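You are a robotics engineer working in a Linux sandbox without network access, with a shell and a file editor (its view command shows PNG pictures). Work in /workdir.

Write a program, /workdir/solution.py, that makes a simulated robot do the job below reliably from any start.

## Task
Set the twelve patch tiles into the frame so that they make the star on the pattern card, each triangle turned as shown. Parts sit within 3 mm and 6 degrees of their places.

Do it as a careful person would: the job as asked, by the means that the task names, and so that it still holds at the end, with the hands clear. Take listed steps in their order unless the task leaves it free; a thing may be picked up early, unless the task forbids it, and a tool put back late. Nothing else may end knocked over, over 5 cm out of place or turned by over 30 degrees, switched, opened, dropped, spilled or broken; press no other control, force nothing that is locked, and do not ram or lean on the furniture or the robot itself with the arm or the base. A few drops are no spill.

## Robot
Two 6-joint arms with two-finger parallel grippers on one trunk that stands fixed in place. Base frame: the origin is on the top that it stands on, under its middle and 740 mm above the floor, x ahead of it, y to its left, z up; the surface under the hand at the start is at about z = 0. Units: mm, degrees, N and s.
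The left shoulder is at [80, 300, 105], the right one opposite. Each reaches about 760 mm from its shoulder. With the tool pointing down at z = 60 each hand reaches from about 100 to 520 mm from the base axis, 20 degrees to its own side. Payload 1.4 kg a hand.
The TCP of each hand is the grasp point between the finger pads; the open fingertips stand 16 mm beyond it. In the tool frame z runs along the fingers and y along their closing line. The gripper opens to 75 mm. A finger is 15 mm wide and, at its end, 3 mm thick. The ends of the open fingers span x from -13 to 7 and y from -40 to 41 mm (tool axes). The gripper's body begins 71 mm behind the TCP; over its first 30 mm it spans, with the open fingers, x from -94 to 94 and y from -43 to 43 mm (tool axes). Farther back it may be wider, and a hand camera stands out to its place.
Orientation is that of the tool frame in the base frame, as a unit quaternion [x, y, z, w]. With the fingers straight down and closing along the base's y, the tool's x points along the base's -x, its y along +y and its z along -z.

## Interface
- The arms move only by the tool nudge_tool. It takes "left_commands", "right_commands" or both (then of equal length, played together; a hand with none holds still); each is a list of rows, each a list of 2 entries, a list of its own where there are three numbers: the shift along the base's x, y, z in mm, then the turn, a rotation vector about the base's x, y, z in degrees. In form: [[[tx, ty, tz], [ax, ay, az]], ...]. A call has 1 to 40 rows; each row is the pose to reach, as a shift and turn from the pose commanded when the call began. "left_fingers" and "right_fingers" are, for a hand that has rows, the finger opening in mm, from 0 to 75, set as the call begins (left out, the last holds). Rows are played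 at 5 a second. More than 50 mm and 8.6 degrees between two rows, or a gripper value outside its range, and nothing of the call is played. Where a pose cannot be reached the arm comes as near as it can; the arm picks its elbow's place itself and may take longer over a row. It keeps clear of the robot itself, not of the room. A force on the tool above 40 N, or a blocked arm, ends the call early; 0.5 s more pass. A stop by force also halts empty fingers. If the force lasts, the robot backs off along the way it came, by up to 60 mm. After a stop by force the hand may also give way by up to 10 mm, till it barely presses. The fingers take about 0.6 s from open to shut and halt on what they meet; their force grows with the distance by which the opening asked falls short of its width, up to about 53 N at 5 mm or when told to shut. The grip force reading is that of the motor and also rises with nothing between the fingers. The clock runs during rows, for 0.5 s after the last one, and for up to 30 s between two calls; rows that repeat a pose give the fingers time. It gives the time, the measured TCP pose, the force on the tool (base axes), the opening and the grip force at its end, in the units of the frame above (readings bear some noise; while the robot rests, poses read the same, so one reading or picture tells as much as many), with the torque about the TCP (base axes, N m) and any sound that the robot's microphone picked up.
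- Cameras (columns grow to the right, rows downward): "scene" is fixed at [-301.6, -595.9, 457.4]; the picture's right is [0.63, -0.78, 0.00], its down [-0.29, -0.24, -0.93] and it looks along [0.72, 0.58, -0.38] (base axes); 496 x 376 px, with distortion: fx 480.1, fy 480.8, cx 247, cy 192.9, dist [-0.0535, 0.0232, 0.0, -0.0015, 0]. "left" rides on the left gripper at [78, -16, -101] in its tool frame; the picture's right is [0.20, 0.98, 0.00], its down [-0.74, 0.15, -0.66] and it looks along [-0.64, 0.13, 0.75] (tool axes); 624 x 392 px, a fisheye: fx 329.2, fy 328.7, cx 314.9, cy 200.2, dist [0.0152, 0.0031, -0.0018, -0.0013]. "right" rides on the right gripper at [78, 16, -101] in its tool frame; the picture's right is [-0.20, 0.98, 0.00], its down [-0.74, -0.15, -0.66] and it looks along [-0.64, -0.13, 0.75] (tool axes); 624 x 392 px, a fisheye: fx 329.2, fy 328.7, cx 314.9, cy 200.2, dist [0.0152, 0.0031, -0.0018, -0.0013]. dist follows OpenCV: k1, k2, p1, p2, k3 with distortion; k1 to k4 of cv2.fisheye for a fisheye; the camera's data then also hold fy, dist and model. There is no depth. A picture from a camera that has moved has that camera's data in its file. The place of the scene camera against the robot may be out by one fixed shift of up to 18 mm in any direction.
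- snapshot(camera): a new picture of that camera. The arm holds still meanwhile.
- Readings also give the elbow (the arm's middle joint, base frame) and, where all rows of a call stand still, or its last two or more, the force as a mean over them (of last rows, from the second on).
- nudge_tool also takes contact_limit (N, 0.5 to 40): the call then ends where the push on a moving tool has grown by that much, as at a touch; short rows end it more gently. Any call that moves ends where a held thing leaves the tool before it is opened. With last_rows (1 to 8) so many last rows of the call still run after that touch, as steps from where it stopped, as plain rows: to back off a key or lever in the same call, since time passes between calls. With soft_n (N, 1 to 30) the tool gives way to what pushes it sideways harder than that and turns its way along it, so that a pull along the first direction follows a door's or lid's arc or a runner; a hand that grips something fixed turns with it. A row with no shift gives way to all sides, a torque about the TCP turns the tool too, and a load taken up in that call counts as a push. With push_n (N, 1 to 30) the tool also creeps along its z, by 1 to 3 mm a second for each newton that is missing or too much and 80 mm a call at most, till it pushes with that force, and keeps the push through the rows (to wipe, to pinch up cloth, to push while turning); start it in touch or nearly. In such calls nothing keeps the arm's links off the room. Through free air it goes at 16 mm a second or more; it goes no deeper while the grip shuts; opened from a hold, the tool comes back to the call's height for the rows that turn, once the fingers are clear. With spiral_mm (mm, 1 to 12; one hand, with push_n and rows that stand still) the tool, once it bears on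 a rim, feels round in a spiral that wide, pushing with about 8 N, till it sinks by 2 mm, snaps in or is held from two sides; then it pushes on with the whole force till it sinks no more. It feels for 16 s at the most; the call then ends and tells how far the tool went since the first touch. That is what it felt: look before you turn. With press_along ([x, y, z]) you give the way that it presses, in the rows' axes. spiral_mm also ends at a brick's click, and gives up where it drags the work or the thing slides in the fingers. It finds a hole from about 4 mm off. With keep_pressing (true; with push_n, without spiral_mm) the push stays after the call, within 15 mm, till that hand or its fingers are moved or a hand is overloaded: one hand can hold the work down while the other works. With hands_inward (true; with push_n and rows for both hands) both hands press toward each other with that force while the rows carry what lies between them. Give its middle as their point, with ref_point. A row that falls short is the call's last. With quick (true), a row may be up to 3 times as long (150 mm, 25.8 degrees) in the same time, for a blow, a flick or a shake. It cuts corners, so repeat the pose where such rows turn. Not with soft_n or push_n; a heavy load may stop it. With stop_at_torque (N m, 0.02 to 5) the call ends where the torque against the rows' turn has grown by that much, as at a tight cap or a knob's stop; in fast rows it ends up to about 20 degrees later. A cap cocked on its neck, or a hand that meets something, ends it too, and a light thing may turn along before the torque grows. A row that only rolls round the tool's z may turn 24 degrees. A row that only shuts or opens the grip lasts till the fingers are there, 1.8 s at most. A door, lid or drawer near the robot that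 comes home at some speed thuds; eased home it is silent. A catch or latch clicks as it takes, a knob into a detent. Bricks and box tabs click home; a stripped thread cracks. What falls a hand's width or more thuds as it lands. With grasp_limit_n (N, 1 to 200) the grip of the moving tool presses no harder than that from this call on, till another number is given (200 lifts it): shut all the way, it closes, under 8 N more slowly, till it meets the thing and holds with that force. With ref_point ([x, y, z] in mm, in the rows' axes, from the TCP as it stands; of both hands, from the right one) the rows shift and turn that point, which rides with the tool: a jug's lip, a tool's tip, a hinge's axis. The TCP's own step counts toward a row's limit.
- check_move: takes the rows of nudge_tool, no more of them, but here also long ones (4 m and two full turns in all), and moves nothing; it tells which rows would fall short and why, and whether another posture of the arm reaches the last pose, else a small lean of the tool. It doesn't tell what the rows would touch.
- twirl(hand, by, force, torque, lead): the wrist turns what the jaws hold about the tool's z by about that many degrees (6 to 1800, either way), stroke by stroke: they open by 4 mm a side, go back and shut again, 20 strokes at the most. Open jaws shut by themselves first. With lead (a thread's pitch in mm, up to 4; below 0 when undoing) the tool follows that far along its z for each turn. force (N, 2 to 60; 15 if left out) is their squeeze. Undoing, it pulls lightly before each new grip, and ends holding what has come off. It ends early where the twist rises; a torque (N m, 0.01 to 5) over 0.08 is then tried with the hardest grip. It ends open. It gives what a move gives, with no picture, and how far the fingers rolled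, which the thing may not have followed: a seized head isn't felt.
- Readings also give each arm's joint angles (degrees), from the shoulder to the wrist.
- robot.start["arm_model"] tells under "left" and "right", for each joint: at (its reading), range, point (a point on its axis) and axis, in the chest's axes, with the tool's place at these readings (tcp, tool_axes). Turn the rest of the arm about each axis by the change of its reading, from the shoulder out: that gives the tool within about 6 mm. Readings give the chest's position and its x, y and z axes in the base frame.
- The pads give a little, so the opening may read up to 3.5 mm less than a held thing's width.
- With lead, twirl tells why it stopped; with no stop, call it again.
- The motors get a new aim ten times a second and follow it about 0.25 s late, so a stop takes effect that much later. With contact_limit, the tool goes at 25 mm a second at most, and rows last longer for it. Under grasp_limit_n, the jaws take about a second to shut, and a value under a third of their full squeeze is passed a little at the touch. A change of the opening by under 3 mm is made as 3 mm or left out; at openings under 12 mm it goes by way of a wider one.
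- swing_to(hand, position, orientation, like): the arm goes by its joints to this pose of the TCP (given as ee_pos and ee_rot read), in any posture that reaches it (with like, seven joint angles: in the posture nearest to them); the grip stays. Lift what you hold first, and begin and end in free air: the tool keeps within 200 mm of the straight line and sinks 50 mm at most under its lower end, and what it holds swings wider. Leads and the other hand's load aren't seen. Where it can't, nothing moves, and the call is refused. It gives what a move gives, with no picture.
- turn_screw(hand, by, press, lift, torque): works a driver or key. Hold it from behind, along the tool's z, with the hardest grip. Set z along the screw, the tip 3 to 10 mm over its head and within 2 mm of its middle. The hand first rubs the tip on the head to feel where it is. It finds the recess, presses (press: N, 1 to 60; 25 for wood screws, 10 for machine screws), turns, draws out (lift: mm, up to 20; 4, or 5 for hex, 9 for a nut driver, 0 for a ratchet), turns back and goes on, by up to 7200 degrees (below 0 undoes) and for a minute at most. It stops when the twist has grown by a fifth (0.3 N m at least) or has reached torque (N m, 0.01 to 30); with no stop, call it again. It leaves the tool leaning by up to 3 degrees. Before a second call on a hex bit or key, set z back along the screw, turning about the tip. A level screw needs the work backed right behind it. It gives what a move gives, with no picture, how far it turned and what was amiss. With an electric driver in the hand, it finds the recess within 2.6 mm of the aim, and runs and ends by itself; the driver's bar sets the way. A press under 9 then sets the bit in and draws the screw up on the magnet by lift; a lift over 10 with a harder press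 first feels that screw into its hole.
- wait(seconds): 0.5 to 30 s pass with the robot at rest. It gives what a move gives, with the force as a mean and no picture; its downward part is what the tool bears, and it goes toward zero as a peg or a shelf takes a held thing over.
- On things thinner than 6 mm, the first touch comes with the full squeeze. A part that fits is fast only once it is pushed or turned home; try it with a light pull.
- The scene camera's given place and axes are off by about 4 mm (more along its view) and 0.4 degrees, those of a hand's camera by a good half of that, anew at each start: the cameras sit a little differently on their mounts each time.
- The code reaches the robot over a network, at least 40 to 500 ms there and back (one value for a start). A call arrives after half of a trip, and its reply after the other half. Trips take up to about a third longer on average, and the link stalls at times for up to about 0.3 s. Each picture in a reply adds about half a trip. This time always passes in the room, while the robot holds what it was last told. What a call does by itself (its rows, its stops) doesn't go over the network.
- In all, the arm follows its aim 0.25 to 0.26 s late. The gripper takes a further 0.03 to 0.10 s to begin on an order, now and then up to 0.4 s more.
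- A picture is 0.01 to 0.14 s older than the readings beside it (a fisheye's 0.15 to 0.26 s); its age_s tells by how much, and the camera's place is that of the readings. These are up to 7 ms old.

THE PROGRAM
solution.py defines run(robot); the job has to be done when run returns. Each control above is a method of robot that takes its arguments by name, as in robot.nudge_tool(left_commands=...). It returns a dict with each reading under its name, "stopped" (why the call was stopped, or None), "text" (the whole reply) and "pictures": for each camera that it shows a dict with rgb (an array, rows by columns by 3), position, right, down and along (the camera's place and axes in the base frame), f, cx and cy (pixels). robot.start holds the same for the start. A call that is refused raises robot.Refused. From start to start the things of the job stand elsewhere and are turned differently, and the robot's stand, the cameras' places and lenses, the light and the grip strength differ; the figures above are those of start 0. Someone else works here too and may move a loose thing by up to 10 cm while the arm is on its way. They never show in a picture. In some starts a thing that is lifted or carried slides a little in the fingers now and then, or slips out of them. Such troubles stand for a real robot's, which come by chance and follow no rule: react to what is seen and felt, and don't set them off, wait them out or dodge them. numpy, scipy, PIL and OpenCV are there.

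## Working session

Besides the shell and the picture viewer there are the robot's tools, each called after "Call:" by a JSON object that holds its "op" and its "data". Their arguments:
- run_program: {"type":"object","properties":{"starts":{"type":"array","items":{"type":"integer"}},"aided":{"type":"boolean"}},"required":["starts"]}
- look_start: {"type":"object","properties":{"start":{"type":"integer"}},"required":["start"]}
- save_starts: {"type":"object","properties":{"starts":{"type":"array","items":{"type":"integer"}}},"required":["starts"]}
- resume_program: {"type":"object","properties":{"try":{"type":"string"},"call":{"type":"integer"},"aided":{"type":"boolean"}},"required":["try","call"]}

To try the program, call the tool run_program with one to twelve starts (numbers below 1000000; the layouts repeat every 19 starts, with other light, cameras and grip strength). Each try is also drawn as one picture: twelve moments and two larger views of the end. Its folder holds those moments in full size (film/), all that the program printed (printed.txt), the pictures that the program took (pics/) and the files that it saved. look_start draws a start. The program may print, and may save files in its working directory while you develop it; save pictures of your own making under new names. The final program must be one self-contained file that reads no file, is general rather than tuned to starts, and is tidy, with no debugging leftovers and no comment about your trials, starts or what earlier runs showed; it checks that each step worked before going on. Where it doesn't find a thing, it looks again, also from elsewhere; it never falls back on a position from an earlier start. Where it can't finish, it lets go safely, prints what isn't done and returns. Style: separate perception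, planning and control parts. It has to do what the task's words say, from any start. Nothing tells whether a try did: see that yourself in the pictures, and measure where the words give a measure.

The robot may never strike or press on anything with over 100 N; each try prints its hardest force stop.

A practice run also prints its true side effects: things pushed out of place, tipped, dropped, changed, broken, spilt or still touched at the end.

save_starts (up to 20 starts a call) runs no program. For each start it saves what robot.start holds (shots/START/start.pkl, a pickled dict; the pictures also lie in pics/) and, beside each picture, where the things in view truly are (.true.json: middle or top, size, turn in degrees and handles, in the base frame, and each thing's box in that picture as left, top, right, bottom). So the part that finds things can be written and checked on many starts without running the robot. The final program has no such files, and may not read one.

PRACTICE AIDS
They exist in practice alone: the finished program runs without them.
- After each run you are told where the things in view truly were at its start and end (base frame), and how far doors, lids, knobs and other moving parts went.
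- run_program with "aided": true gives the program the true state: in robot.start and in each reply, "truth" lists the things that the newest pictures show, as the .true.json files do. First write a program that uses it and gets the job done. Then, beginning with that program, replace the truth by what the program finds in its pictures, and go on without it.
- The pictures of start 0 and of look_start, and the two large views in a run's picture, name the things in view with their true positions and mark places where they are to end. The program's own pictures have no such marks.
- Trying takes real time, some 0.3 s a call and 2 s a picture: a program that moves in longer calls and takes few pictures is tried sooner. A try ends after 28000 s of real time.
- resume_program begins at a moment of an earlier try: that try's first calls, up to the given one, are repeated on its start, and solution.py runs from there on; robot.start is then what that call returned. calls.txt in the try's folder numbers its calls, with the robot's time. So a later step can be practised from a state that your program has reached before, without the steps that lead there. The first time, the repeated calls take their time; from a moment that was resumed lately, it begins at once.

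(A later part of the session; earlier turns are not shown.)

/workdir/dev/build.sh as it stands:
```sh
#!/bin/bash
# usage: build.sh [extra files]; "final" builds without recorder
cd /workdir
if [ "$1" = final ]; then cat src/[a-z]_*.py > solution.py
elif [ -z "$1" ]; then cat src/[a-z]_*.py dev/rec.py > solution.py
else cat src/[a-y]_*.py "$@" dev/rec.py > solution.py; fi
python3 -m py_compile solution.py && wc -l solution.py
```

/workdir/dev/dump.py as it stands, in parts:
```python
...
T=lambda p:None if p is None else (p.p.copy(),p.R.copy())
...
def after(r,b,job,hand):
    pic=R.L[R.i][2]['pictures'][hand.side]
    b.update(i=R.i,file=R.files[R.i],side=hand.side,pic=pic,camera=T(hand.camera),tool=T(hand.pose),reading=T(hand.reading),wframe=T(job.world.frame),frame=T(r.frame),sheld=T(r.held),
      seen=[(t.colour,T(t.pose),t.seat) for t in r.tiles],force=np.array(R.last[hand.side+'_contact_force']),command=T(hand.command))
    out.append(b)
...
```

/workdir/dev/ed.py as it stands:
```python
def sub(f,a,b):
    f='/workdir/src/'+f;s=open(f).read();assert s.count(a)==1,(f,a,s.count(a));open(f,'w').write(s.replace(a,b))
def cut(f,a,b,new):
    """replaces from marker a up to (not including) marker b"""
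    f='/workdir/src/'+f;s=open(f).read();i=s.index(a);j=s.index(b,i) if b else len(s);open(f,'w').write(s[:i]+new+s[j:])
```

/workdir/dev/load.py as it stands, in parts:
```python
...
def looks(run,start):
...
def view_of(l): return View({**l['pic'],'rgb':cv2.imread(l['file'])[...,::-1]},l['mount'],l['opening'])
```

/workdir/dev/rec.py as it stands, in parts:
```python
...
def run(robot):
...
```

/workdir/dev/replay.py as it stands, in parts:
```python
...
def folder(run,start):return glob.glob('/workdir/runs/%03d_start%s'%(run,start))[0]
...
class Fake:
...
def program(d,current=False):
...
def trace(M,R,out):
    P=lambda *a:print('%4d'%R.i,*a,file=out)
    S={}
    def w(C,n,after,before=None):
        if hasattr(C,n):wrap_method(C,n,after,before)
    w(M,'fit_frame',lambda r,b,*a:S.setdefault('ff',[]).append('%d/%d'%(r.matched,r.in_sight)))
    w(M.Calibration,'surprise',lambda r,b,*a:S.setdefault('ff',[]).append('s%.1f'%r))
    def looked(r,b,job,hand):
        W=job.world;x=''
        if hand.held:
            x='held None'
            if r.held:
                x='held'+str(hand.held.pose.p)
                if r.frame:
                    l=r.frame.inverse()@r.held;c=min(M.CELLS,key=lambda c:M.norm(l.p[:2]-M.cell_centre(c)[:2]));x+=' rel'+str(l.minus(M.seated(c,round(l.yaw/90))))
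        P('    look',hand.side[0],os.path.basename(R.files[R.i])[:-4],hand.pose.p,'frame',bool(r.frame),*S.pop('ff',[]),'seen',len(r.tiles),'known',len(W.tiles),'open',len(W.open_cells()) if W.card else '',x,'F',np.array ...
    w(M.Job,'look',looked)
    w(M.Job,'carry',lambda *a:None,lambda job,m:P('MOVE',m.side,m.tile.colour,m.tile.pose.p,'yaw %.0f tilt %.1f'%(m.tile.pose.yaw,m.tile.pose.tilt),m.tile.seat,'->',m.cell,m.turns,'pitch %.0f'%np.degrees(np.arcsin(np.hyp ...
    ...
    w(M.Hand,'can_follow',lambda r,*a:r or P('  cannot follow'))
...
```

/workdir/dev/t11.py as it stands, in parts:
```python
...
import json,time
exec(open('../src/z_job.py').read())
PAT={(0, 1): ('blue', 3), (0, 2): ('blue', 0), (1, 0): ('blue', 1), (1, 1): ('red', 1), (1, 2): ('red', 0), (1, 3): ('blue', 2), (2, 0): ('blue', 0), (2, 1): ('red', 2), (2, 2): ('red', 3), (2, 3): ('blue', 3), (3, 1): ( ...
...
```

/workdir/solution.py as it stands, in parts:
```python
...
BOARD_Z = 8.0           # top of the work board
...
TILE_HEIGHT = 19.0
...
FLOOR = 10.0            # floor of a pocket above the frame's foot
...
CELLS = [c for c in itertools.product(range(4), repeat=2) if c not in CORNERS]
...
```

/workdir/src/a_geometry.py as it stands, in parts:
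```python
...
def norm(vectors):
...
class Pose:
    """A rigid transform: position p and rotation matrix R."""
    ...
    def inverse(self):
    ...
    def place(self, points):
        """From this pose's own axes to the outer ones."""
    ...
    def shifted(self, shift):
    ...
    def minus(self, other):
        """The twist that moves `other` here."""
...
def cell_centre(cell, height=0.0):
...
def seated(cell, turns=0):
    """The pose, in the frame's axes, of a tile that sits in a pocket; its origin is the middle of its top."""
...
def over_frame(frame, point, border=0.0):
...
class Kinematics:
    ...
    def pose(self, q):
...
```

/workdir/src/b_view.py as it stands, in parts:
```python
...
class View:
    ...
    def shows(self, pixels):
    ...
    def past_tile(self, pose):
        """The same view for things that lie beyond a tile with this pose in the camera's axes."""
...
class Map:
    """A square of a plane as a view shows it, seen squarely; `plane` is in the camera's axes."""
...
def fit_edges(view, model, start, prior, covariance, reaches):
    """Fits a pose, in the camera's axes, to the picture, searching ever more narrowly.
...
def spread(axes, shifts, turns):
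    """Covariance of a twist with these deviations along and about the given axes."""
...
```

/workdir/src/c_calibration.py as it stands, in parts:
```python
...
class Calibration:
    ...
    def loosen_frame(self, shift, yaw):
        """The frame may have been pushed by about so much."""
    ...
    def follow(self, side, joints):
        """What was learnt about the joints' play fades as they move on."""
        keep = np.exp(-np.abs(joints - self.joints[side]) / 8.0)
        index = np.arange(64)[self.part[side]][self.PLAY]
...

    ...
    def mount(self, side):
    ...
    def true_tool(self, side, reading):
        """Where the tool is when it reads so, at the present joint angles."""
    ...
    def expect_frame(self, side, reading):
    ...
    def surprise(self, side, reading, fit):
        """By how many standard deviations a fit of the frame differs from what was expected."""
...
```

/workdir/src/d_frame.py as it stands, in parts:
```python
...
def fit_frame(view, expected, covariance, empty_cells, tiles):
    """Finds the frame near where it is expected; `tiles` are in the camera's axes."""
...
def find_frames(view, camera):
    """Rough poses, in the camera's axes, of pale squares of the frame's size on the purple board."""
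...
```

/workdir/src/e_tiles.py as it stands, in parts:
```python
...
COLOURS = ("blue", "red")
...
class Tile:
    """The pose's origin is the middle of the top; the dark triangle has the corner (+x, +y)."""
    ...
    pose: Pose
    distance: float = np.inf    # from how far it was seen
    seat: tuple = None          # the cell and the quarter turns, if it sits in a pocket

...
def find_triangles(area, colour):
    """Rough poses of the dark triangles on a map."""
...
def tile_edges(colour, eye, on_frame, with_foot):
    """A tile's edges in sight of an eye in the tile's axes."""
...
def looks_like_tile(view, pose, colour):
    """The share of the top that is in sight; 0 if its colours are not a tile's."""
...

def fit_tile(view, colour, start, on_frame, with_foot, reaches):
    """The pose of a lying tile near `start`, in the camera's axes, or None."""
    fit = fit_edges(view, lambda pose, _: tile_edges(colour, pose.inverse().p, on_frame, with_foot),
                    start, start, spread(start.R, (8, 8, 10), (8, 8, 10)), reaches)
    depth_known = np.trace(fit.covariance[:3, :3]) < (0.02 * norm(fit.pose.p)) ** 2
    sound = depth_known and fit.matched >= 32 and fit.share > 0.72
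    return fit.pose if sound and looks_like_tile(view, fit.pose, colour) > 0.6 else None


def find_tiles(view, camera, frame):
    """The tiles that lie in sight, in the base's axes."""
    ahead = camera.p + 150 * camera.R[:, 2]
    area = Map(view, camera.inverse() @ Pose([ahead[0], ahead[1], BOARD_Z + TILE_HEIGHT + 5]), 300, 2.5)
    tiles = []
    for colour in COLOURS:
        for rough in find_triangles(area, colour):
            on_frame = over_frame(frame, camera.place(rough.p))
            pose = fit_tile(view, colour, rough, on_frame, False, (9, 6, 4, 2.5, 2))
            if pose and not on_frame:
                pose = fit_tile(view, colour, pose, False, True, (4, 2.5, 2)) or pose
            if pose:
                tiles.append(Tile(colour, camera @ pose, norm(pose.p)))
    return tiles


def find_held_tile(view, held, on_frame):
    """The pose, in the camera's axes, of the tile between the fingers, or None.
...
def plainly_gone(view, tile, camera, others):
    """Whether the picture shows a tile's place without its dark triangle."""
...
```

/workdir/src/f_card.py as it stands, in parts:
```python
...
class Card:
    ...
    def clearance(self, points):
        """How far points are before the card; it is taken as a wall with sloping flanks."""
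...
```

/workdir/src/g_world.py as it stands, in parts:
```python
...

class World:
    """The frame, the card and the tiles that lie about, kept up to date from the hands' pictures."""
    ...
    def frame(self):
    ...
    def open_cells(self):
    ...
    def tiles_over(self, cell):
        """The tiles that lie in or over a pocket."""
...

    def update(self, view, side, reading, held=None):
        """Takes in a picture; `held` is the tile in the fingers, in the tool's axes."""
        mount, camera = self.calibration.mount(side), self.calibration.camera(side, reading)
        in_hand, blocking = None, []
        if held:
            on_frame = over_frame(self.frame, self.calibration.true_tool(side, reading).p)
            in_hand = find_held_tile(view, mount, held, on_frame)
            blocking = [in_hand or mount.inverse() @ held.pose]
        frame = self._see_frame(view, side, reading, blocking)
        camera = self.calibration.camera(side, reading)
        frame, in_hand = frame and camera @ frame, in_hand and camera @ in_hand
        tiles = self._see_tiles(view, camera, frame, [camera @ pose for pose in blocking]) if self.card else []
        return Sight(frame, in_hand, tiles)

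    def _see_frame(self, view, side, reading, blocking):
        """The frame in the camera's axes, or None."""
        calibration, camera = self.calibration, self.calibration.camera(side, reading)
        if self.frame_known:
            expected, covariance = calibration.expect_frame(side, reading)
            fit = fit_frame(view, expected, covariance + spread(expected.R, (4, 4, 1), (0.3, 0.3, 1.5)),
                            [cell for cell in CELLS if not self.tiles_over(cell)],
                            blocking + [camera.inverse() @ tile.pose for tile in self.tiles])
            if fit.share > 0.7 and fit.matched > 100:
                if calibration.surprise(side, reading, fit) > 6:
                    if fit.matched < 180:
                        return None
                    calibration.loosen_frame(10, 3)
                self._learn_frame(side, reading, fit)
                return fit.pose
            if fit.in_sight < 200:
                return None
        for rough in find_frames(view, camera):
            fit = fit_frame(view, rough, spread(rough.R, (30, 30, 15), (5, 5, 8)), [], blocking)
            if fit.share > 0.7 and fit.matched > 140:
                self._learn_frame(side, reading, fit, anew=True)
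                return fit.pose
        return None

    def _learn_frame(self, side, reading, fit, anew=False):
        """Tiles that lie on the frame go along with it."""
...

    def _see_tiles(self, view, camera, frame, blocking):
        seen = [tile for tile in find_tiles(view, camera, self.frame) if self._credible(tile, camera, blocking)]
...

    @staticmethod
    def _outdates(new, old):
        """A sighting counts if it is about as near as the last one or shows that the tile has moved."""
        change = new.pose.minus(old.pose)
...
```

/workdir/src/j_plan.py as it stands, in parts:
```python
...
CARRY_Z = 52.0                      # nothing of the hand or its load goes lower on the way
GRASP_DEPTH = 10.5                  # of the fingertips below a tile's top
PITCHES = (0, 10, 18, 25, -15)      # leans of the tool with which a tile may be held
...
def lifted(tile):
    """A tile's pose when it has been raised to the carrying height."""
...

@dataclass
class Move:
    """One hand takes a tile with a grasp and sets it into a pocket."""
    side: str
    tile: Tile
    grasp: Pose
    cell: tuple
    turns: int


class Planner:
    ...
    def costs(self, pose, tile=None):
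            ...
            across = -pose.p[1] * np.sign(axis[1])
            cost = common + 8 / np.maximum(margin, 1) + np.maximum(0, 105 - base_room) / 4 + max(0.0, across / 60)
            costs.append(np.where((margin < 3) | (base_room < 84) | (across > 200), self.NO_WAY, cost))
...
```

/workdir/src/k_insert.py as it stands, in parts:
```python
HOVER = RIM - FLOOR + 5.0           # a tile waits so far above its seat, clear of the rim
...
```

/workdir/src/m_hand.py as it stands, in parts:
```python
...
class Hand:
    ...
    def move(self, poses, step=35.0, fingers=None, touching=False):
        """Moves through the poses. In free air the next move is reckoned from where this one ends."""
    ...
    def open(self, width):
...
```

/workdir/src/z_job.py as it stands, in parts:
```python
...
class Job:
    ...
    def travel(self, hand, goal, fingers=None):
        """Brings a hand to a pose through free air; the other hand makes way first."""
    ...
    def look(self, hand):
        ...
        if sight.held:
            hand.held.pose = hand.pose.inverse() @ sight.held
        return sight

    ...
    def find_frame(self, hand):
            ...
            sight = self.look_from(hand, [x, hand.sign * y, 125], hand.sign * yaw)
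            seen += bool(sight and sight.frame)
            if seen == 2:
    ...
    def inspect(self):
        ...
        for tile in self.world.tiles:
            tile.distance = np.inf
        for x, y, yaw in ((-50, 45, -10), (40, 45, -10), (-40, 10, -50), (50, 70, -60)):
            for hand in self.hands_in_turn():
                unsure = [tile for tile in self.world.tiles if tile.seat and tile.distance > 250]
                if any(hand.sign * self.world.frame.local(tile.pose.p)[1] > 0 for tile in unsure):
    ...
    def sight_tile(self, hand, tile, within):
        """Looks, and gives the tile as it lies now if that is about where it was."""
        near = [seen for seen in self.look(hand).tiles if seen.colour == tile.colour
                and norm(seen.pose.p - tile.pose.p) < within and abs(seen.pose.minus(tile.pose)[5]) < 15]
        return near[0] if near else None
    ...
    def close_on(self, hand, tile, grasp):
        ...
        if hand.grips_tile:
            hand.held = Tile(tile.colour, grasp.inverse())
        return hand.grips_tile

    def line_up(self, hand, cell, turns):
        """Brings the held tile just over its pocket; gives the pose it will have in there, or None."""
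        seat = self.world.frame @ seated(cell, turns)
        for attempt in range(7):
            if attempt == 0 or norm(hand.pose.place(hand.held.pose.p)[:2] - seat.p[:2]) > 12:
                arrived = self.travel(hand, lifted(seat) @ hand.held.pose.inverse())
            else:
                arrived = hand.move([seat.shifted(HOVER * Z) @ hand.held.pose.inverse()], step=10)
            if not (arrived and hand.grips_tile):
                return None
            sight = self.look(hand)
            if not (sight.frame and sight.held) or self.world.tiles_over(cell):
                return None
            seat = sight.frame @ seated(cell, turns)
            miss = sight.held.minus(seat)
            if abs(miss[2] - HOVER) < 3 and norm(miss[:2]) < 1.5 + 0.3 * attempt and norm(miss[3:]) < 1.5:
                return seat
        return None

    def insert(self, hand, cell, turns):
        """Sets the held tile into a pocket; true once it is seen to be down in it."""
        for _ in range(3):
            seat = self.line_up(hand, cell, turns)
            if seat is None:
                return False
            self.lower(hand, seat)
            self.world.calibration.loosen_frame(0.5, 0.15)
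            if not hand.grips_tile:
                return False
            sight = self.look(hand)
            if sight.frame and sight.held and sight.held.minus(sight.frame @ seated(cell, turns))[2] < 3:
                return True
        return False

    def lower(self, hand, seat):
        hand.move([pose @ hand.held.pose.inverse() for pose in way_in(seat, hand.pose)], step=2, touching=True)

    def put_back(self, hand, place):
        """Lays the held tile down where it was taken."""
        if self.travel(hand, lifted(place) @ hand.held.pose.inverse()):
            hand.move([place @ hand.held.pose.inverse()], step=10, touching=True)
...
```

```bash
cd /workdir && PYTHONPATH=dev python3 - <<'EOF'
from ed import *
cut('g_world.py','@dataclass\nclass Sight','class World','''@dataclass
class Sight:
    """What one picture shows."""
    shows_frame: bool
    held: Pose      # the tile in the fingers, in the tool's axes; None if it wasn't found
    tiles: list


''')
cut('g_world.py','    def update(self','    def _learn_frame','''    def update(self, view, side, reading, held=None):
        """Takes in a picture; `held` is the tile in the fingers, in the tool's axes."""
        in_hand = None
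        if held:
            on_frame = over_frame(self.frame, self.calibration.true_tool(side, reading).p)
            in_hand = find_held_tile(view, held, on_frame)
            view = view.past_tile(in_hand or view.mount.inverse() @ held.pose)
        shows_frame = self._see_frame(view, side, reading)
        tiles = self._see_tiles(view, self.calibration.camera(side, reading), shows_frame) if self.card else []
        return Sight(shows_frame, in_hand and self.calibration.mount(side) @ in_hand, tiles)

    def _see_frame(self, view, side, reading):
        """Looks for the frame where it is expected, and all about if it plainly isn't there."""
        calibration, camera = self.calibration, self.calibration.camera(side, reading)
        if self.frame_known:
            expected, covariance = calibration.expect_frame(side, reading)
            fit = fit_frame(view, expected, covariance + spread(expected.R, (4, 4, 1), (0.3, 0.3, 1.5)),
                            [cell for cell in CELLS if not self.tiles_over(cell)],
                            [camera.inverse() @ tile.pose for tile in self.tiles])
            if fit.share > 0.7 and fit.matched > 70:
                if calibration.surprise(side, reading, fit) > (6 if fit.matched > 100 else 4):
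                    if fit.matched < 180:
                        return False
                    calibration.loosen_frame(10, 3)
                self._learn_frame(side, reading, fit)
                return True
            if fit.in_sight < 200:
                return False
        for rough in find_frames(view, camera):
            fit = fit_frame(view, rough, spread(rough.R, (30, 30, 15), (5, 5, 8)), [], [])
            if fit.share > 0.7 and fit.matched > 140:
                self._learn_frame(side, reading, fit, anew=True)
                return True
        return False

''')
cut('g_world.py','    def _see_tiles(self','    @staticmethod\n    def _outdates','''    def _see_tiles(self, view, camera, shows_frame):
        seen = [tile for tile in find_tiles(view, camera, self.frame) if self._credible(tile)]
        for tile in seen:
            if over_frame(self.frame, tile.pose.p):
                self._find_seat(tile, camera.p, max(1.0, tile.distance / 220) ** 2 * (1.0 if shows_frame else 1.5))
            same = [old for old in self.tiles if norm(old.pose.p[:2] - tile.pose.p[:2]) < 30
                    and (old.colour == tile.colour or abs(old.pose.p[2] - tile.pose.p[2]) < 12)]
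            if all(self._outdates(tile, old) for old in same):
                self.tiles = [old for old in self.tiles if old not in same] + [tile]
        self.tiles = [tile for tile in self.tiles if tile in seen or not plainly_gone(
            view, tile, camera, [other.pose for other in self.tiles if other is not tile])]
        return seen

    def _credible(self, tile):
        return (tile.distance < 380 and tile.pose.tilt < 45 and 8 < tile.pose.p[2] < 70
                and self.card.clearance(tile.pose.p) > 20)

''')
cut('g_world.py','    @staticmethod\n    def _seat',None,'''    def _find_seat(self, tile, eye, slack):
        """Notes the pocket in which a tile sits flat. One that seems sunk into the floor is nearer than it looks."""
        level = self.frame.p[2] + FLOOR + TILE_HEIGHT
        height = tile.pose.p[2] - level
        on_level = tile.pose.shifted((eye - tile.pose.p) * height / (tile.pose.p[2] - eye[2]))
        local = self.frame.inverse() @ on_level
        cell = min(CELLS, key=lambda cell: norm(local.p[:2] - cell_centre(cell)[:2]))
        turns = round(local.yaw / 90) % 4
        miss = local.minus(seated(cell, turns))
        if norm(miss[:2]) < 2.5 * slack and height < 2.5 * slack and local.tilt < 3.5 * slack and abs(miss[5]) < 4:
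            tile.pose, tile.seat = on_level, (cell, turns)


''')
sub('j_plan.py','GRASP_DEPTH = 10.5 ','GRASP_DEPTH = 10.0 ')
sub('j_plan.py','np.maximum(0, 105 - base_room) / 4','np.maximum(0, 110 - base_room) / 2')
sub('z_job.py','''            hand.held.pose = hand.pose.inverse() @ sight.held
''','''            hand.held.pose = sight.held
''')
sub('z_job.py','seen += bool(sight and sight.frame)','seen += bool(sight and sight.shows_frame)')
sub('z_job.py','''            hand.held = Tile(tile.colour, grasp.inverse())
''','''            lay = hand.pose.inverse() @ tile.pose
            hand.held = Tile(tile.colour, Pose(lay.p * [1, 0, 1], grasp.R.T))
''')
cut('z_job.py','    def line_up(self','    def lower(self','''    def line_up(self, hand, cell, turns):
        """Brings the held tile just over its pocket; true once it is seen to be there."""
        miss = None
        for attempt in range(7):
            seat = self.world.frame @ seated(cell, turns)
            if miss is None or norm(miss[:2]) > 12:
                arrived = self.travel(hand, lifted(seat) @ hand.held.pose.inverse())
            else:
                arrived = hand.move([seat.shifted(HOVER * Z) @ hand.held.pose.inverse()], step=10)
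            if not (arrived and hand.grips_tile):
                return False
            sight = self.look(hand)
            if self.world.tiles_over(cell):
                return False
            miss = self.off_seat(hand, cell, turns) if sight.shows_frame else None
            if miss is not None and (sight.held or attempt > 2):
                if abs(miss[2] - HOVER) < 3 and norm(miss[:2]) < 1.5 + 0.3 * attempt and norm(miss[3:]) < 1.5:
                    return True
        return False

    def off_seat(self, hand, cell, turns):
        """The twist by which the held tile is away from its seat."""
        return (hand.pose @ hand.held.pose).minus(self.world.frame @ seated(cell, turns))

    def insert(self, hand, cell, turns):
        """Sets the held tile into a pocket; true once it is seen to be down in it."""
        for _ in range(3):
            if not self.line_up(hand, cell, turns):
                return False
            self.lower(hand, self.world.frame @ seated(cell, turns))
            self.world.calibration.loosen_frame(0.5, 0.15)
            if not hand.grips_tile:
                return False
            self.look(hand)
            miss = self.off_seat(hand, cell, turns)
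            if miss[2] < 3.5 and norm(miss[:2]) < 3:
                return True
        return False

''')
# the trace
s=open('dev/replay.py').read()
a=s.index("    def looked");b=s.index("    w(M.Job,'look',looked)")
s=s[:a]+'''    def looked(r,b,job,hand):
        W=job.world;x='';f=getattr(r,'shows_frame',None) or bool(getattr(r,'frame',None))
        if hand.held:
            l=W.frame.inverse()@hand.pose@hand.held.pose;c=min(M.CELLS,key=lambda c:M.norm(l.p[:2]-M.cell_centre(c)[:2]))
            x=('held'+str(hand.held.pose.p) if r.held else 'held None')+' rel'+str(l.minus(M.seated(c,round(l.yaw/90))))
        P('    look',hand.side[0],os.path.basename(R.files[R.i])[:-4],hand.pose.p,'frame',f,*S.pop('ff',[]),'seen',len(r.tiles),'known',len(W.tiles),'open',len(W.open_cells()) if W.card else '',x,'F',np.array(R.last[hand.side+'_contact_force']))
'''+s[b:]
open('dev/replay.py','w').write(s)
EOF
cat dev/t11.py | head -50; dev/build.sh
```

```text
from load import *
import json,time
exec(open('../src/z_job.py').read())
PAT={(0, 1): ('blue', 3), (0, 2): ('blue', 0), (1, 0): ('blue', 1), (1, 1): ('red', 1), (1, 2): ('red', 0), (1, 3): ('blue', 2), (2, 0): ('blue', 0), (2, 1): ('red', 2), (2, 2): ('red', 3), (2, 3): ('blue', 3), (3, 1): ('blue', 2), (3, 2): ('blue', 1)}
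for s in range(19):
    st=pickle.load(open(f'../shots/{s}/start.pkl','rb'));H=('left','right')
    T={}
    for f in glob.glob(f'../shots/{s}/pics/*.true.json'):
        d=json.load(open(f));d=d if isinstance(d,list) else d.get('things',d)
        for t in d:T[t['name'],tuple(t['centre'])]=t
    T=list(T.values())
    cal=Calibration({h:Kinematics(st,h) for h in H},{h:read_mount(st,h) for h in H});w=World(cal)
    F=[t for t in T if t['name']=='patch frame'][0]['centre'];cal.set_frame(Pose([F[0],F[1],8]))
    C=([t for t in T if 'pattern card' in t['name']]or[{'centre':[F[0]+275,F[1],0],'yaw':-90}])[0]
    w.card=Card(Pose([C['centre'][0]-22,C['centre'][1]-52,134],turn((C['yaw']+90)*Z)@turn(-65*Y)),PAT)
    w.tiles=[Tile(t['name'].split()[0],Pose.level([*t['centre'][:2],27],t['yaw']+180)) for t in T if 'patch tile' in t['name']]
    pl=Planner(w);out=[];side='right';t0=time.time();worst=99;n=len(w.tiles)
    while (m:=pl.next_move(side)) and len(out)<20:
        side=m.side;seat=w.frame@seated(m.cell,m.turns)
        a,b=lifted(m.tile.pose)@m.grasp,lifted(seat)@m.grasp
        cal.joints[side]=cal.joints_for(side,[a])[0];w.tiles.remove(m.tile);way=pl.way(side,a,b,m.grasp.inverse());worst=min(worst,pl.margins(side,way).min())
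        pitch=np.degrees(np.arcsin(-m.grasp.R[2,0]*-1))
        w.tiles.append(Tile(m.tile.colour,seat,100,(m.cell,m.turns)))
        out.append('%s%d%d:%d%s'%(side[0],*m.cell,round(-pitch),'' if w.is_home(w.tiles[-1]) else '*'))
    print(s,F[:2],n,len(w.open_cells()),' '.join(out),'way margin %.1f'%worst,'%.1fs'%((time.time()-t0)/len(out)))
1533 solution.py
```

```bash
cd /workdir && PYTHONPATH=dev python3 - <<'EOF'
from ed import *
sub('c_calibration.py','keep = np.exp(-np.abs(joints - self.joints[side]) / 8.0)','keep = 0.87 * np.exp(-np.abs(joints - self.joints[side]) / 8.0)')
EOF
cd dev; export OMP_NUM_THREADS=1 OPENBLAS_NUM_THREADS=1; python3 t11.py | cut -c1-170; cd ..; dev/build.sh
cat > dev/smoke.py <<'EOF'
"""runs the current program on an old try's replies until it diverges: catches plain errors"""
import sys;sys.path.insert(0,'/workdir/dev')
from replay import *
d=folder(int(sys.argv[1]),sys.argv[2]);R=Fake(d);M=program(d,True);trace(M,R,sys.stdout);R.stop=int(sys.argv[3])
try:M.run(R)
except End:pass
EOF
python3 dev/smoke.py 7 0 62 | cut -c1-200
```

```text
0 [345.0, 30.0] 12 0 r31:10 r20:0 r21:10 r10:0 r11:0 r01:0 l32:10 l23:0 l22:0 l13:0 l12:0 l02:0 way margin 5.4 0.4s
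1 [345.0, 30.0] 12 0 r31:10 r20:10 r21:10 r10:0 r11:0 r01:0 l32:10 l23:0 l22:0 l12:0 l13:0 l02:0 way margin 5.4 0.4s
2 [345.0, 30.0] 12 0 r31:10 r20:0 r21:10 r10:0 r11:0 r01:0 l32:10 l23:0 l22:0 l13:0 l12:0 l02:0 way margin 5.3 0.4s
3 [295.0, -70.0] 12 0 r31:0 r20:0 r21:0 r10:0 r11:0 r01:0 l32:10 l23:0 l22:10 l13:0 l12:0 l02:0 way margin 8.7 0.4s
4 [295.0, 30.0] 12 0 r31:10 r20:0 r21:0 r11:0 r10:0 r01:0 l32:0 l23:0 l22:0 l13:0 l12:0 l02:0 way margin 4.8 0.4s
5 [345.0, -70.0] 12 0 r31:0 r32:10 r20:0 r21:0 r10:0 r12:0 l23:0 l22:10 l13:0 l11:10 l02:0 l01:0 way margin 7.0 0.4s
6 [295.0, -20.0] 12 0 r31:0 r21:0 r20:0 r10:0 r11:0 r01:0 l32:10 l23:0 l22:0 l13:0 l12:0 l02:0 way margin 5.6 0.4s
7 [295.0, -20.0] 12 0 r31:0 r21:0 r20:0 r10:0 r11:0 r01:0 l32:10 l23:0 l22:0 l13:0 l12:0 l02:0 way margin 10.4 0.4s
8 [345.0, -20.0] 12 0 r31:10 r20:0 r21:0 r10:0 r11:0 r01:0 l32:10 l23:0 l22:10 l13:0 l12:0 l02:0 way margin 8.1 0.4s
9 [295.0, -20.0] 12 0 r31:0 r20:0 r21:0 r10:0 r11:0 r01:0 l32:10 l23:0 l22:0 l13:0 l12:0 l02:0 way margin 10.3 0.4s
10 [345.0, -20.0] 12 0 r31:10 r20:0 r21:0 r10:0 r11:0 r01:0 l32:10 l23:0 l22:10 l13:0 l12:0 l02:0 way margin 6.2 0.4s
11 [345.0, -70.0] 12 0 r31:0 r20:0 r21:0 r11:0 r10:0 r01:0 l32:18 l23:0 l22:10 l13:0 l12:0 l02:0 way margin 7.4 0.4s
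12 [345.0, 30.0] 12 0 r31:10 r20:0 r21:10 r10:0 r11:0 r01:0 l32:10 l23:0 l22:0 l13:0 l12:0 l02:0 way margin 5.5 0.4s
13 [345.0, -70.0] 11 1 r31:0 r20:0 r21:0 r10:0 r11:10 r01:0 l23:0 l22:10 l13:0 l12:10 l02:0 way margin 7.6 0.4s
14 [345.0, 30.0] 12 0 r31:10 r20:0 r21:10 r10:0 r11:0 r01:0 l32:10 l23:0 l22:10 l13:0 l12:0 l02:0 way margin 5.3 0.4s
15 [345.0, -70.0] 11 1 r31:10 r20:0 r21:0 r10:0 r11:0 r01:0 l23:10 l22:10 l13:0 l12:0 l02:0 way margin 7.4 0.4s
16 [295.0, 30.0] 11 1 r20:0 r21:0 r10:0 r12:0 r01:0 l32:0 l23:0 l22:0 l13:0 l11:0 l02:0 way margin 10.5 0.3s
17 [345.0, 30.0] 12 0 r31:10 r20:0 r21:10 r10:0 r11:0 r01:0 l32:10 l23:0 l22:0 l13:0 l12:0 l02:0 way margin 5.5 0.4s
18 [345.0, -70.0] 12 0 r31:0 r32:10 r21:0 r20:0 r10:0 r11:0 r01:0 l23:0 l22:10 l13:0 l12:0 l02:0 way margin 7.4 0.4s
1533 solution.py
   2     look l 002_left [249.4 150.  125.6] frame False 143/224 85/187 50/56 48/64 seen 0 known 0 open   F [ 1.7 -1.7  0.7]
   4     look l 005_left [320.6 146.8 125. ] frame True 231/239 seen 0 known 0 open   F [-2.7  2.1 -0.8]
   6     look l 008_left [220.4 100.2 123.9] frame True 480/485 s1.1 seen 0 known 0 open   F [ 1.4 -1.   1. ]
   6   find_frame True
   6   read_card
   8   survey
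  10     look l 013_left [320.8 178.  116.5] frame True 526/549 s1.7 seen 2 known 2 open 12  F [-3.   1.2 -1.4]
  12     look l 015_left [340.6 375.7 114.9] frame False 68/68 seen 2 known 4 open 12  F [-4.5  0.7 -3. ]
  14     look l 018_left [252.8 351.6 114.4] frame False 83/143 seen 5 known 6 open 12  F [1.9 0.8 0.5]
  16     look l 020_left [226.  183.7 114.8] frame True 323/339 s1.5 seen 3 known 6 open 12  F [ 0.1 -0.5  1.1]
  19     look r 024_right [ 253.7 -142.4  124.4] frame True 522/580 s1.6 seen 1 known 7 open 12  F [0.3 1.  0.7]
  21     look r 027_right [ 318.1 -138.3  124.4] frame True 366/393 s1.2 seen 2 known 9 open 12  F [-1.9 -1.2 -1.4]
  21   find_frame True
  21   survey
  23     look r 029_right [ 326.3 -178.5  115.2] frame True 556/582 s1.8 seen 3 known 10 open 12  F [ 1.   1.  -0.7]
  25     look r 032_right [ 341.4 -374.7  114.7] frame False 0/0 seen 1 known 10 open 12  F [-1.2  0.2 -0.6]
  27     look r 034_right [ 252.6 -352.1  114.6] frame False 0/8 seen 4 known 11 open 12  F [ 1.8 -0.9  0.9]
DIVERGED at 29 check_move nudge_tool
```

```bash
cd /workdir && PYTHONPATH=dev python3 - <<'EOF'
from ed import *
sub('e_tiles.py','''    distance: float = np.inf    # from how far it was seen
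''','''    doubt: float = np.inf       # by about how much the sighting may be off
''')
cut('e_tiles.py','def fit_tile','def find_held_tile','''def fit_tile(view, colour, start, on_frame, with_foot, reaches):
    """The fit of a lying tile near `start`, in the camera's axes, or None."""
    fit = fit_edges(view, lambda pose, _: tile_edges(colour, pose.inverse().p, on_frame, with_foot),
                    start, start, spread(start.R, (8, 8, 10), (8, 8, 10)), reaches)
    sound = fit.matched >= 32 and fit.share > 0.72 and looks_like_tile(view, fit.pose, colour) > 0.6
    return fit if sound else None


def find_tiles(view, camera, frame):
    """The tiles that lie in sight, in the base's axes."""
    ahead = camera.p + 150 * camera.R[:, 2]
    area = Map(view, camera.inverse() @ Pose([ahead[0], ahead[1], BOARD_Z + TILE_HEIGHT + 5]), 300, 2.5)
    tiles = []
    for colour in COLOURS:
        for rough in find_triangles(area, colour):
            on_frame = over_frame(frame, camera.place(rough.p))
            fit = fit_tile(view, colour, rough, on_frame, False, (9, 6, 4, 2.5, 2))
            if fit and not on_frame:
                fit = fit_tile(view, colour, fit.pose, False, True, (4, 2.5, 2)) or fit
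            if fit and norm(fit.pose.p) < 380:
                tiles.append(Tile(colour, camera @ fit.pose, min(np.sqrt(np.trace(fit.covariance[:3, :3])), 10.0)))
    return tiles


''')
EOF
cat > /tmp/z.py <<'EOF'
import sys;sys.path.insert(0,'/workdir/dev')
from load import *
H=pickle.load(open('/tmp/heldref.pkl','rb'));A=[]
for s in(0,3):
  for l in looks(7,s)[3::4]:
    v=view_of(l);cam=l['camera']
    if l['held']:v=v.past_tile(Pose(*H[l['name']][:2]))
    for t in find_tiles(v,cam,l['wframe']):A.append((norm(t.pose.p-cam.p),t.doubt,over_frame(l['wframe'],t.pose.p)))
A=np.array(A)
for f in(0,1):
  for a,b in((0,145),(145,180),(180,220),(220,260),(260,300),(300,380)):
    m=(A[:,0]>a)&(A[:,0]<=b)&(A[:,2]==f)
    if m.any():print(f,a,b,m.sum(),np.percentile(A[m,1],[0,25,50,75,90,100]))
EOF
python3 /tmp/z.py
```

```text
0 0 145 13 [0.43 0.47 0.5  0.53 0.56 0.57]
0 145 180 29 [0.62 0.66 0.68 0.75 0.77 0.87]
0 180 220 9 [ 1.08  1.32  1.56  1.67  4.43 10.  ]
0 220 260 18 [ 1.03  1.46  1.63  1.72  1.8  10.  ]
0 260 300 20 [ 1.42  1.69  2.02  6.3  10.   10.  ]
0 300 380 16 [ 2.58  2.86  3.1   4.39  7.83 10.  ]
1 0 145 17 [0.54 0.58 0.81 1.16 1.34 5.24]
1 145 180 86 [0.67 0.84 1.27 2.57 3.38 4.84]
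1 180 220 54 [ 0.97  1.15  1.52  2.18  3.09 10.  ]
1 220 260 40 [1.49 1.74 2.26 3.89 4.7  6.69]
1 260 300 16 [2.27 3.99 4.39 5.33 6.19 8.49]
1 300 380 3 [2.5  2.61 2.72 3.44 3.87 4.16]
```

```bash
cd /workdir && PYTHONPATH=dev python3 - <<'EOF'
from ed import *
sub('g_world.py','max(1.0, tile.distance / 220) ** 2 * (1.0 if shows_frame else 1.5))','np.clip(tile.doubt / 2, 1.0 if shows_frame else 1.5, 2.2))')
sub('g_world.py','''        return (tile.distance < 380 and tile.pose.tilt < 45 and 8 < tile.pose.p[2] < 70
                and self.card.clearance(tile.pose.p) > 20)
''','''        return tile.pose.tilt < 45 and 8 < tile.pose.p[2] < 70 and self.card.clearance(tile.pose.p) > 20
''')
cut('g_world.py','        """A sighting counts','    def _find_seat','''        """A sighting counts if it is about as good as the last one or shows that the tile has moved."""
        change = new.pose.minus(old.pose)
        moved = norm(change[:2]) > 6 + 3 * new.doubt or abs(change[5]) > 12 or new.colour != old.colour
        return moved or new.doubt < max(1.3 * old.doubt, 1.6)

''')
sub('z_job.py','            tile.distance = np.inf\n','            tile.doubt = np.inf\n')
sub('z_job.py','tile.seat and tile.distance > 250','tile.seat and tile.doubt > 2')
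sub('z_job.py','''        """Looks, and gives the tile as it lies now if that is about where it was."""
''','''        """Looks, and gives the tile as it lies now if that is about where it was."""
        tile.doubt = np.inf
''')
EOF
grep -n "distance" src/*.py; export OMP_NUM_THREADS=1 OPENBLAS_NUM_THREADS=1; python3 dev/smoke.py 7 0 62 | cut -c1-200 | tail -22; dev/build.sh
```

```text
src/j_plan.py:30:def box_distance(points, pose, size):
src/j_plan.py:71:        room = [box_distance(points, pose, (TILE, TILE, TILE_HEIGHT)).min() for pose in others
src/j_plan.py:74:            room.append(box_distance(points, frame.shifted(RIM * Z), (FRAME, FRAME, RIM)).min())
   2     look l 002_left [249.4 150.  125.6] frame False 143/224 85/187 50/56 48/64 seen 0 known 0 open   F [ 1.7 -1.7  0.7]
   4     look l 005_left [320.6 146.8 125. ] frame True 231/239 seen 0 known 0 open   F [-2.7  2.1 -0.8]
   6     look l 008_left [220.4 100.2 123.9] frame True 480/485 s1.1 seen 0 known 0 open   F [ 1.4 -1.   1. ]
   6   find_frame True
   6   read_card
   8   survey
  10     look l 013_left [320.8 178.  116.5] frame True 526/549 s1.7 seen 3 known 3 open 12  F [-3.   1.2 -1.4]
  12     look l 015_left [340.6 375.7 114.9] frame False 68/68 seen 2 known 4 open 12  F [-4.5  0.7 -3. ]
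  14     look l 018_left [252.8 351.6 114.4] frame False 83/143 seen 5 known 6 open 12  F [1.9 0.8 0.5]
  16     look l 020_left [226.  183.7 114.8] frame True 323/339 s1.5 seen 6 known 6 open 12  F [ 0.1 -0.5  1.1]
  19     look r 024_right [ 253.7 -142.4  124.4] frame True 522/580 s1.6 seen 4 known 10 open 12  F [0.3 1.  0.7]
  21     look r 027_right [ 318.1 -138.3  124.4] frame True 366/393 s1.2 seen 2 known 10 open 12  F [-1.9 -1.2 -1.4]
  21   find_frame True
  21   survey
  23     look r 029_right [ 326.3 -178.5  115.2] frame True 556/582 s1.8 seen 4 known 11 open 12  F [ 1.   1.  -0.7]
  25     look r 032_right [ 341.4 -374.7  114.7] frame False 0/0 seen 4 known 11 open 12  F [-1.2  0.2 -0.6]
  27     look r 034_right [ 252.6 -352.1  114.6] frame False 0/8 seen 4 known 12 open 12  F [ 1.8 -0.9  0.9]
  27 MOVE right blue [ 472.3 -245.4   26.3] yaw 15 tilt 0.2 None -> (2, 0) 0 pitch 0
DIVERGED at 29 check_move nudge_tool
1532 solution.py
```

Call:
{"op": "run_program", "data": {"starts": [3,6,7,8]}}

```text
start 3: the program ran to its end; ended at 1164 s after 599 calls; force stops 0; side effects: none; picture: runs/008_start3/film.png
truly, at the start (base frame, mm): red patch tile middle [435.0, -249.0, 18.0], turned 115.0 degrees; blue patch tile middle [437.0, -396.0, 18.0], turned 132.0 degrees; blue patch tile middle [380.0, 125.0, 18.0], turned -179.0 degrees; red patch tile middle [442.0, 297.0, 18.0], turned 78.0 degrees; blue patch tile middle [282.0, 294.0, 18.0], turned 58.0 degrees; blue patch tile middle [306.0, -353.0, 18.0], turned 155.0 degrees; red patch tile middle [364.0, 240.0, 18.0], turned -105.0 degrees; blue patch tile middle [352.0, -446.0, 18.0], turned 27.0 degrees; blue patch tile middle [233.0, -389.0, 18.0], turned -68.0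 degrees; red patch tile middle [170.0, -238.0, 18.0], turned -97.0 degrees; blue patch tile middle [192.0, 158.0, 18.0], turned -46.0 degrees; blue patch tile middle [202.0, 267.0, 18.0], turned -8.0 degrees; pin box middle [345.0, -415.0, -105.0], turned -96.0 degrees; patch frame middle [295.0, -70.0, 23.0], turned -90.0 degrees; purple work board middle [295.0, -70.0, 4.0], turned -90.0 degrees; round tape measure middle [250.0, -410.0, -105.0], turned -50.0 degrees
truly, at the end (base frame, mm): red patch tile middle [325.0, -100.0, 28.0], turned 0.0 degrees; blue patch tile middle [385.0, -41.0, 28.0], turned -90.0 degrees; blue patch tile middle [205.0, -41.0, 28.0], turned -180.0 degrees; red patch tile middle [325.0, -40.0, 28.0], turned 90.0 degrees; blue patch tile middle [325.0, 19.0, 28.0], turned 90.0 degrees; blue patch tile middle [385.0, -101.0, 28.0], turned 0.0 degrees; red patch tile middle [265.0, -40.0, 28.0], turned -180.0 degrees; blue patch tile middle [265.0, -160.0, 28.0], turned -90.0 degrees; blue patch tile middle [325.0, -160.0, 28.0], turned 180.0 degrees; red patch tile middle [265.0, -100.0, 28.0], turned -90.0 degrees; blue patch tile middle [265.0, 20.0, 28.0], turned 0.0 degrees; blue patch tile middle [205.0, -100.0, 28.0], turned 90.0 degrees; round tape measure middle [250.0, -410.0, -105.0], turned -50.0 degrees; pin box middle [345.0, -415.0, -105.0], turned -96.0 degrees; teal work board middle [250.0, -415.0, -118.0], turned -90.0 degrees; patch frame middle [295.0, -71.0, 23.0], turned -90.0 degrees
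  [call 183] stopped in row 22 (right hand): the arm was blocked (arm near the robot's body); the comma ["s the arm can: row 21 (row 21: the arm would meet the robot's body; short by 4.0 mm and 1.0 degrees)"]
  [call 184] None [" as the arm can: row 3 (row 3: the arm would meet the robot's body; short by 9.0 mm and 1.0 degrees)"]
  [call 185] None ["as the arm can: row 2 (row 2: the arm would meet the robot's body; short by 10.0 mm and 1.0 degrees)"]
  [call 292] None [" as the arm can: row 7 (row 7: the arm would meet the robot's body; short by 1.0 mm and 3.0 degrees)"]
  [call 293] None [" as the arm can: row 2 (row 2: the arm would meet the robot's body; short by 1.0 mm and 5.0 degrees)"]
  [call 294] None [" as the arm can: row 2 (row 2: the arm would meet the robot's body; short by 1.0 mm and 5.0 degrees)"]
All twelve tiles sit in the frame as the card shows.

start 6: the program ran to its end; ended at 1623 s after 804 calls; force stops 0; side effects: none; picture: runs/008_start6/film.png
truly, at the start (base frame, mm): red patch tile middle [394.0, -199.0, 18.0], turned 78.0 degrees; blue patch tile middle [431.0, -379.0, 18.0], turned 96.0 degrees; blue patch tile middle [381.0, 185.0, 18.0], turned -179.0 degrees; red patch tile middle [342.0, 284.0, 18.0], turned -87.0 degrees; blue patch tile middle [387.0, 350.0, 18.0], turned 77.0 degrees; blue patch tile middle [274.0, -286.0, 18.0], turned 67.0 degrees; red patch tile middle [460.0, 299.0, 15.0], turned 111.0 degrees; blue patch tile middle [414.0, -280.0, 18.0], turned -137.0 degrees; blue patch tile middle [172.0, -394.0, 18.0], turned 150.0 degrees; red patch tile middle [360.0, -398.0, 18.0], turned 14.0 degrees; blue patch tile middle [291.0, 212.0, 18.0], turned -103.0 degrees; blue patch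 tile middle [243.0, 323.0, 18.0], turned -88.0 degrees; pin box middle [345.0, -365.0, -105.0], turned -96.0 degrees; round tape measure middle [250.0, -360.0, -105.0], turned -50.0 degrees; teal work board middle [250.0, -365.0, -118.0], turned -90.0 degrees; patch frame middle [295.0, -20.0, 23.0], turned -90.0 degrees
truly, at the end (base frame, mm): red patch tile middle [325.0, -50.0, 28.0], turned 0.0 degrees; blue patch tile middle [266.0, -111.0, 28.0], turned -90.0 degrees; blue patch tile middle [326.0, 70.0, 28.0], turned 90.0 degrees; red patch tile middle [266.0, -50.0, 28.0], turned -90.0 degrees; blue patch tile middle [265.0, 70.0, 28.0], turned 0.0 degrees; blue patch tile middle [205.0, -50.0, 28.0], turned 90.0 degrees; red patch tile middle [266.0, 9.0, 28.0], turned 180.0 degrees; blue patch tile middle [386.0, -51.0, 28.0], turned 0.0 degrees; blue patch tile middle [326.0, -111.0, 28.0], turned -180.0 degrees; red patch tile middle [325.0, 10.0, 28.0], turned 90.0 degrees; blue patch tile middle [386.0, 10.0, 28.0], turned -90.0 degrees; blue patch tile middle [205.0, 9.0, 28.0], turned 180.0 degrees; round tape measure middle [250.0, -360.0, -105.0], turned -50.0 degrees; pin box middle [345.0, -365.0, -105.0], turned -96.0 degrees; teal work board middle [250.0, -365.0, -118.0], turned -90.0 degrees; patch frame middle [295.0, -20.0, 23.0], turned -90.0 degrees
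All twelve tiles sit in the frame as the card shows.

start 7: the program ran to its end; ended at 1596 s after 952 calls; force stops 0; side effects: none; picture: runs/008_start7/film.png
truly, at the start (base frame, mm): red patch tile middle [404.0, -210.0, 18.0], turned 46.0 degrees; blue patch tile middle [428.0, -299.0, 18.0], turned -68.0 degrees; blue patch tile middle [350.0, 153.0, 18.0], turned -173.0 degrees; red patch tile middle [208.0, 355.0, 18.0], turned 99.0 degrees; blue patch tile middle [224.0, 180.0, 18.0], turned 99.0 degrees; blue patch tile middle [324.0, -296.0, 18.0], turned 113.0 degrees; red patch tile middle [452.0, 293.0, 17.0], turned 124.0 degrees; blue patch tile middle [180.0, -239.0, 18.0], turned -3.0 degrees; blue patch tile middle [231.0, -396.0, 18.0], turned -113.0 degrees; red patch tile middle [383.0, -384.0, 18.0], turned 174.0 degrees; blue patch tile middle [372.0, 304.0, 18.0], turned 13.0 degrees; blue patch tile middle [281.0, 280.0, 18.0], turned 35.0 degrees; label feeder middle [281.0, 310.0, -84.0], turned -90.0 degrees; patch frame middle [295.0, -20.0, 23.0], turned -90.0 degrees; purple work board middle [295.0, -20.0, 4.0], turned -90.0 degrees; star pattern card middle [594.0, 3.0, 133.0], turned -83.0 degrees
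truly, at the end (base frame, mm): red patch tile middle [265.0, -50.0, 28.0], turned -90.0 degrees; blue patch tile middle [385.0, -49.0, 28.0], turned 0.0 degrees; blue patch tile middle [205.0, 10.0, 28.0], turned -179.0 degrees; red patch tile middle [265.0, 10.0, 28.0], turned -180.0 degrees; blue patch tile middle [205.0, -50.0, 28.0], turned 90.0 degrees; blue patch tile middle [325.0, -110.0, 28.0], turned -180.0 degrees; red patch tile middle [325.0, 10.0, 28.0], turned 90.0 degrees; blue patch tile middle [265.0, -110.0, 28.0], turned -90.0 degrees; blue patch tile middle [386.0, 10.0, 28.0], turned -90.0 degrees; red patch tile middle [326.0, -50.0, 28.0], turned 0.0 degrees; blue patch tile middle [325.0, 70.0, 28.0], turned 90.0 degrees; blue patch tile middle [265.0, 71.0, 28.0], turned 0.0 degrees; label feeder middle [281.0, 310.0, -84.0], turned -90.0 degrees; patch frame middle [295.0, -20.0, 23.0], turned -90.0 degrees; purple work board middle [295.0, -20.0, 4.0], turned -90.0 degrees; grooved post middle [321.0, 354.0, -278.0], turned -82.0 degrees
All twelve tiles sit in the frame as the card shows.

start 8: the program ran to its end; ended at 983 s after 615 calls; force stops 0; side effects: none; picture: runs/008_start8/film.png
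truly, at the start (base frame, mm): red patch tile middle [467.0, -227.0, 18.0], turned -101.0 degrees; blue patch tile middle [463.0, -367.0, 18.0], turned -49.0 degrees; blue patch tile middle [442.0, 194.0, 18.0], turned -11.0 degrees; red patch tile middle [260.0, 324.0, 18.0], turned 98.0 degrees; blue patch tile middle [280.0, 253.0, 18.0], turned 107.0 degrees; blue patch tile middle [300.0, -235.0, 18.0], turned -162.0 degrees; red patch tile middle [341.0, 345.0, 18.0], turned 78.0 degrees; blue patch tile middle [363.0, -379.0, 18.0], turned 162.0 degrees; blue patch tile middle [247.0, -376.0, 18.0], turned 61.0 degrees; red patch tile middle [218.0, -283.0, 18.0], turned -156.0 degrees; blue patch tile middle [340.0, 175.0, 18.0], turned -173.0 degrees; blue patch tile middle [445.0, 359.0, 18.0], turned 11.0 degrees; label feeder middle [331.0, 310.0, -84.0], turned -90.0 degrees; patch frame middle [345.0, -20.0, 23.0], turned -90.0 degrees; purple work board middle [345.0, -20.0, 4.0], turned -90.0 degrees; star pattern card middle [640.0, -32.0, 133.0], turned -90.0 degrees
truly, at the end (base frame, mm): red patch tile middle [315.0, -50.0, 28.0], turned -90.0 degrees; blue patch tile middle [435.0, -50.0, 28.0], turned 0.0 degrees; blue patch tile middle [254.0, 10.0, 28.0], turned 180.0 degrees; red patch tile middle [315.0, 10.0, 28.0], turned 180.0 degrees; blue patch tile middle [375.0, 70.0, 28.0], turned 90.0 degrees; blue patch tile middle [314.0, -110.0, 28.0], turned -90.0 degrees; red patch tile middle [375.0, -50.0, 28.0], turned 0.0 degrees; blue patch tile middle [375.0, -110.0, 28.0], turned 180.0 degrees; blue patch tile middle [255.0, -50.0, 28.0], turned 90.0 degrees; red patch tile middle [375.0, 10.0, 28.0], turned 90.0 degrees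; blue patch tile middle [435.0, 10.0, 28.0], turned -90.0 degrees; blue patch tile middle [315.0, 70.0, 28.0], turned 0.0 degrees; label feeder middle [331.0, 310.0, -84.0], turned -90.0 degrees; patch frame middle [345.0, -20.0, 23.0], turned -90.0 degrees; purple work board middle [345.0, -20.0, 4.0], turned -90.0 degrees; grooved post middle [371.0, 354.0, -278.0], turned -82.0 degrees
  [call 513] stopped in row 4 (left hand): the held thing left the tool; the commanded pose is now the  []
All twelve tiles sit in the frame as the card shows.
```

```bash
cd /workdir; export OMP_NUM_THREADS=1 OPENBLAS_NUM_THREADS=1
python3 - <<'EOF'
s=open('dev/dump.py').read()
s=s.replace("frame=T(r.frame),sheld=T(r.held),","frame=T(job.world.frame if r.shows_frame else None),sheld=T(r.held and hand.pose@r.held),")
open('dev/dump.py','w').write(s)
EOF
cat > dev/all.sh <<'EOF'
#!/bin/bash
# all.sh RUN : traces every start of a run, two at a time
cd /workdir; export OMP_NUM_THREADS=1 OPENBLAS_NUM_THREADS=1
ls -d runs/$(printf %03d $1)_start* | sed 's/.*start//' | xargs -P2 -I{} python3 dev/dump.py $1 {} >/dev/null
EOF
chmod +x dev/all.sh; time dev/all.sh 8; for s in 3 6 7 8; do echo "== $s: moves $(grep -c MOVE /tmp/trace_8_$s.txt) looks $(grep -c look /tmp/trace_8_$s.txt) heldNone $(grep -c 'held None' /tmp/trace_8_$s.txt)"; grep -v "look\|shut\|pick True" /tmp/trace_8_$s.txt | awk '{$1="";print}' | grep -v MOVE | sort | uniq -c; done
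```

```text
== 3: moves 24 looks 237 heldNone 0
      2  find_frame True
      8  insert False
     13  insert True
      1  inspect True
      3  pick False
      8  put_back
      1  read_card
      4  survey
      1  travel failed [ 177.3 -239.1 79.6]
      1  travel failed [ 179.6 -237.4 77. ]
== 6: moves 31 looks 321 heldNone 0
      2  find_frame True
     14  insert False
     12  insert True
      1  inspect True
      3  line_up False
      5  pick False
     14  put_back
      1  read_card
      6  sight_tile False
      4  survey
== 7: moves 37 looks 378 heldNone 0
      2  cannot follow
      2  find_frame True
     20  insert False
     12  insert True
      1  inspect True
      3  line_up False
      5  pick False
     20  put_back
      1  read_card
      2  sight_tile False
      4  survey
== 8: moves 22 looks 245 heldNone 0
      2  find_frame True
     11  insert False
     11  insert True
      1  inspect True
      1  line_up False
     10  put_back
      1  read_card
      2  survey
real	5m36.135s
user	10m27.776s
sys	0m1.585s
```

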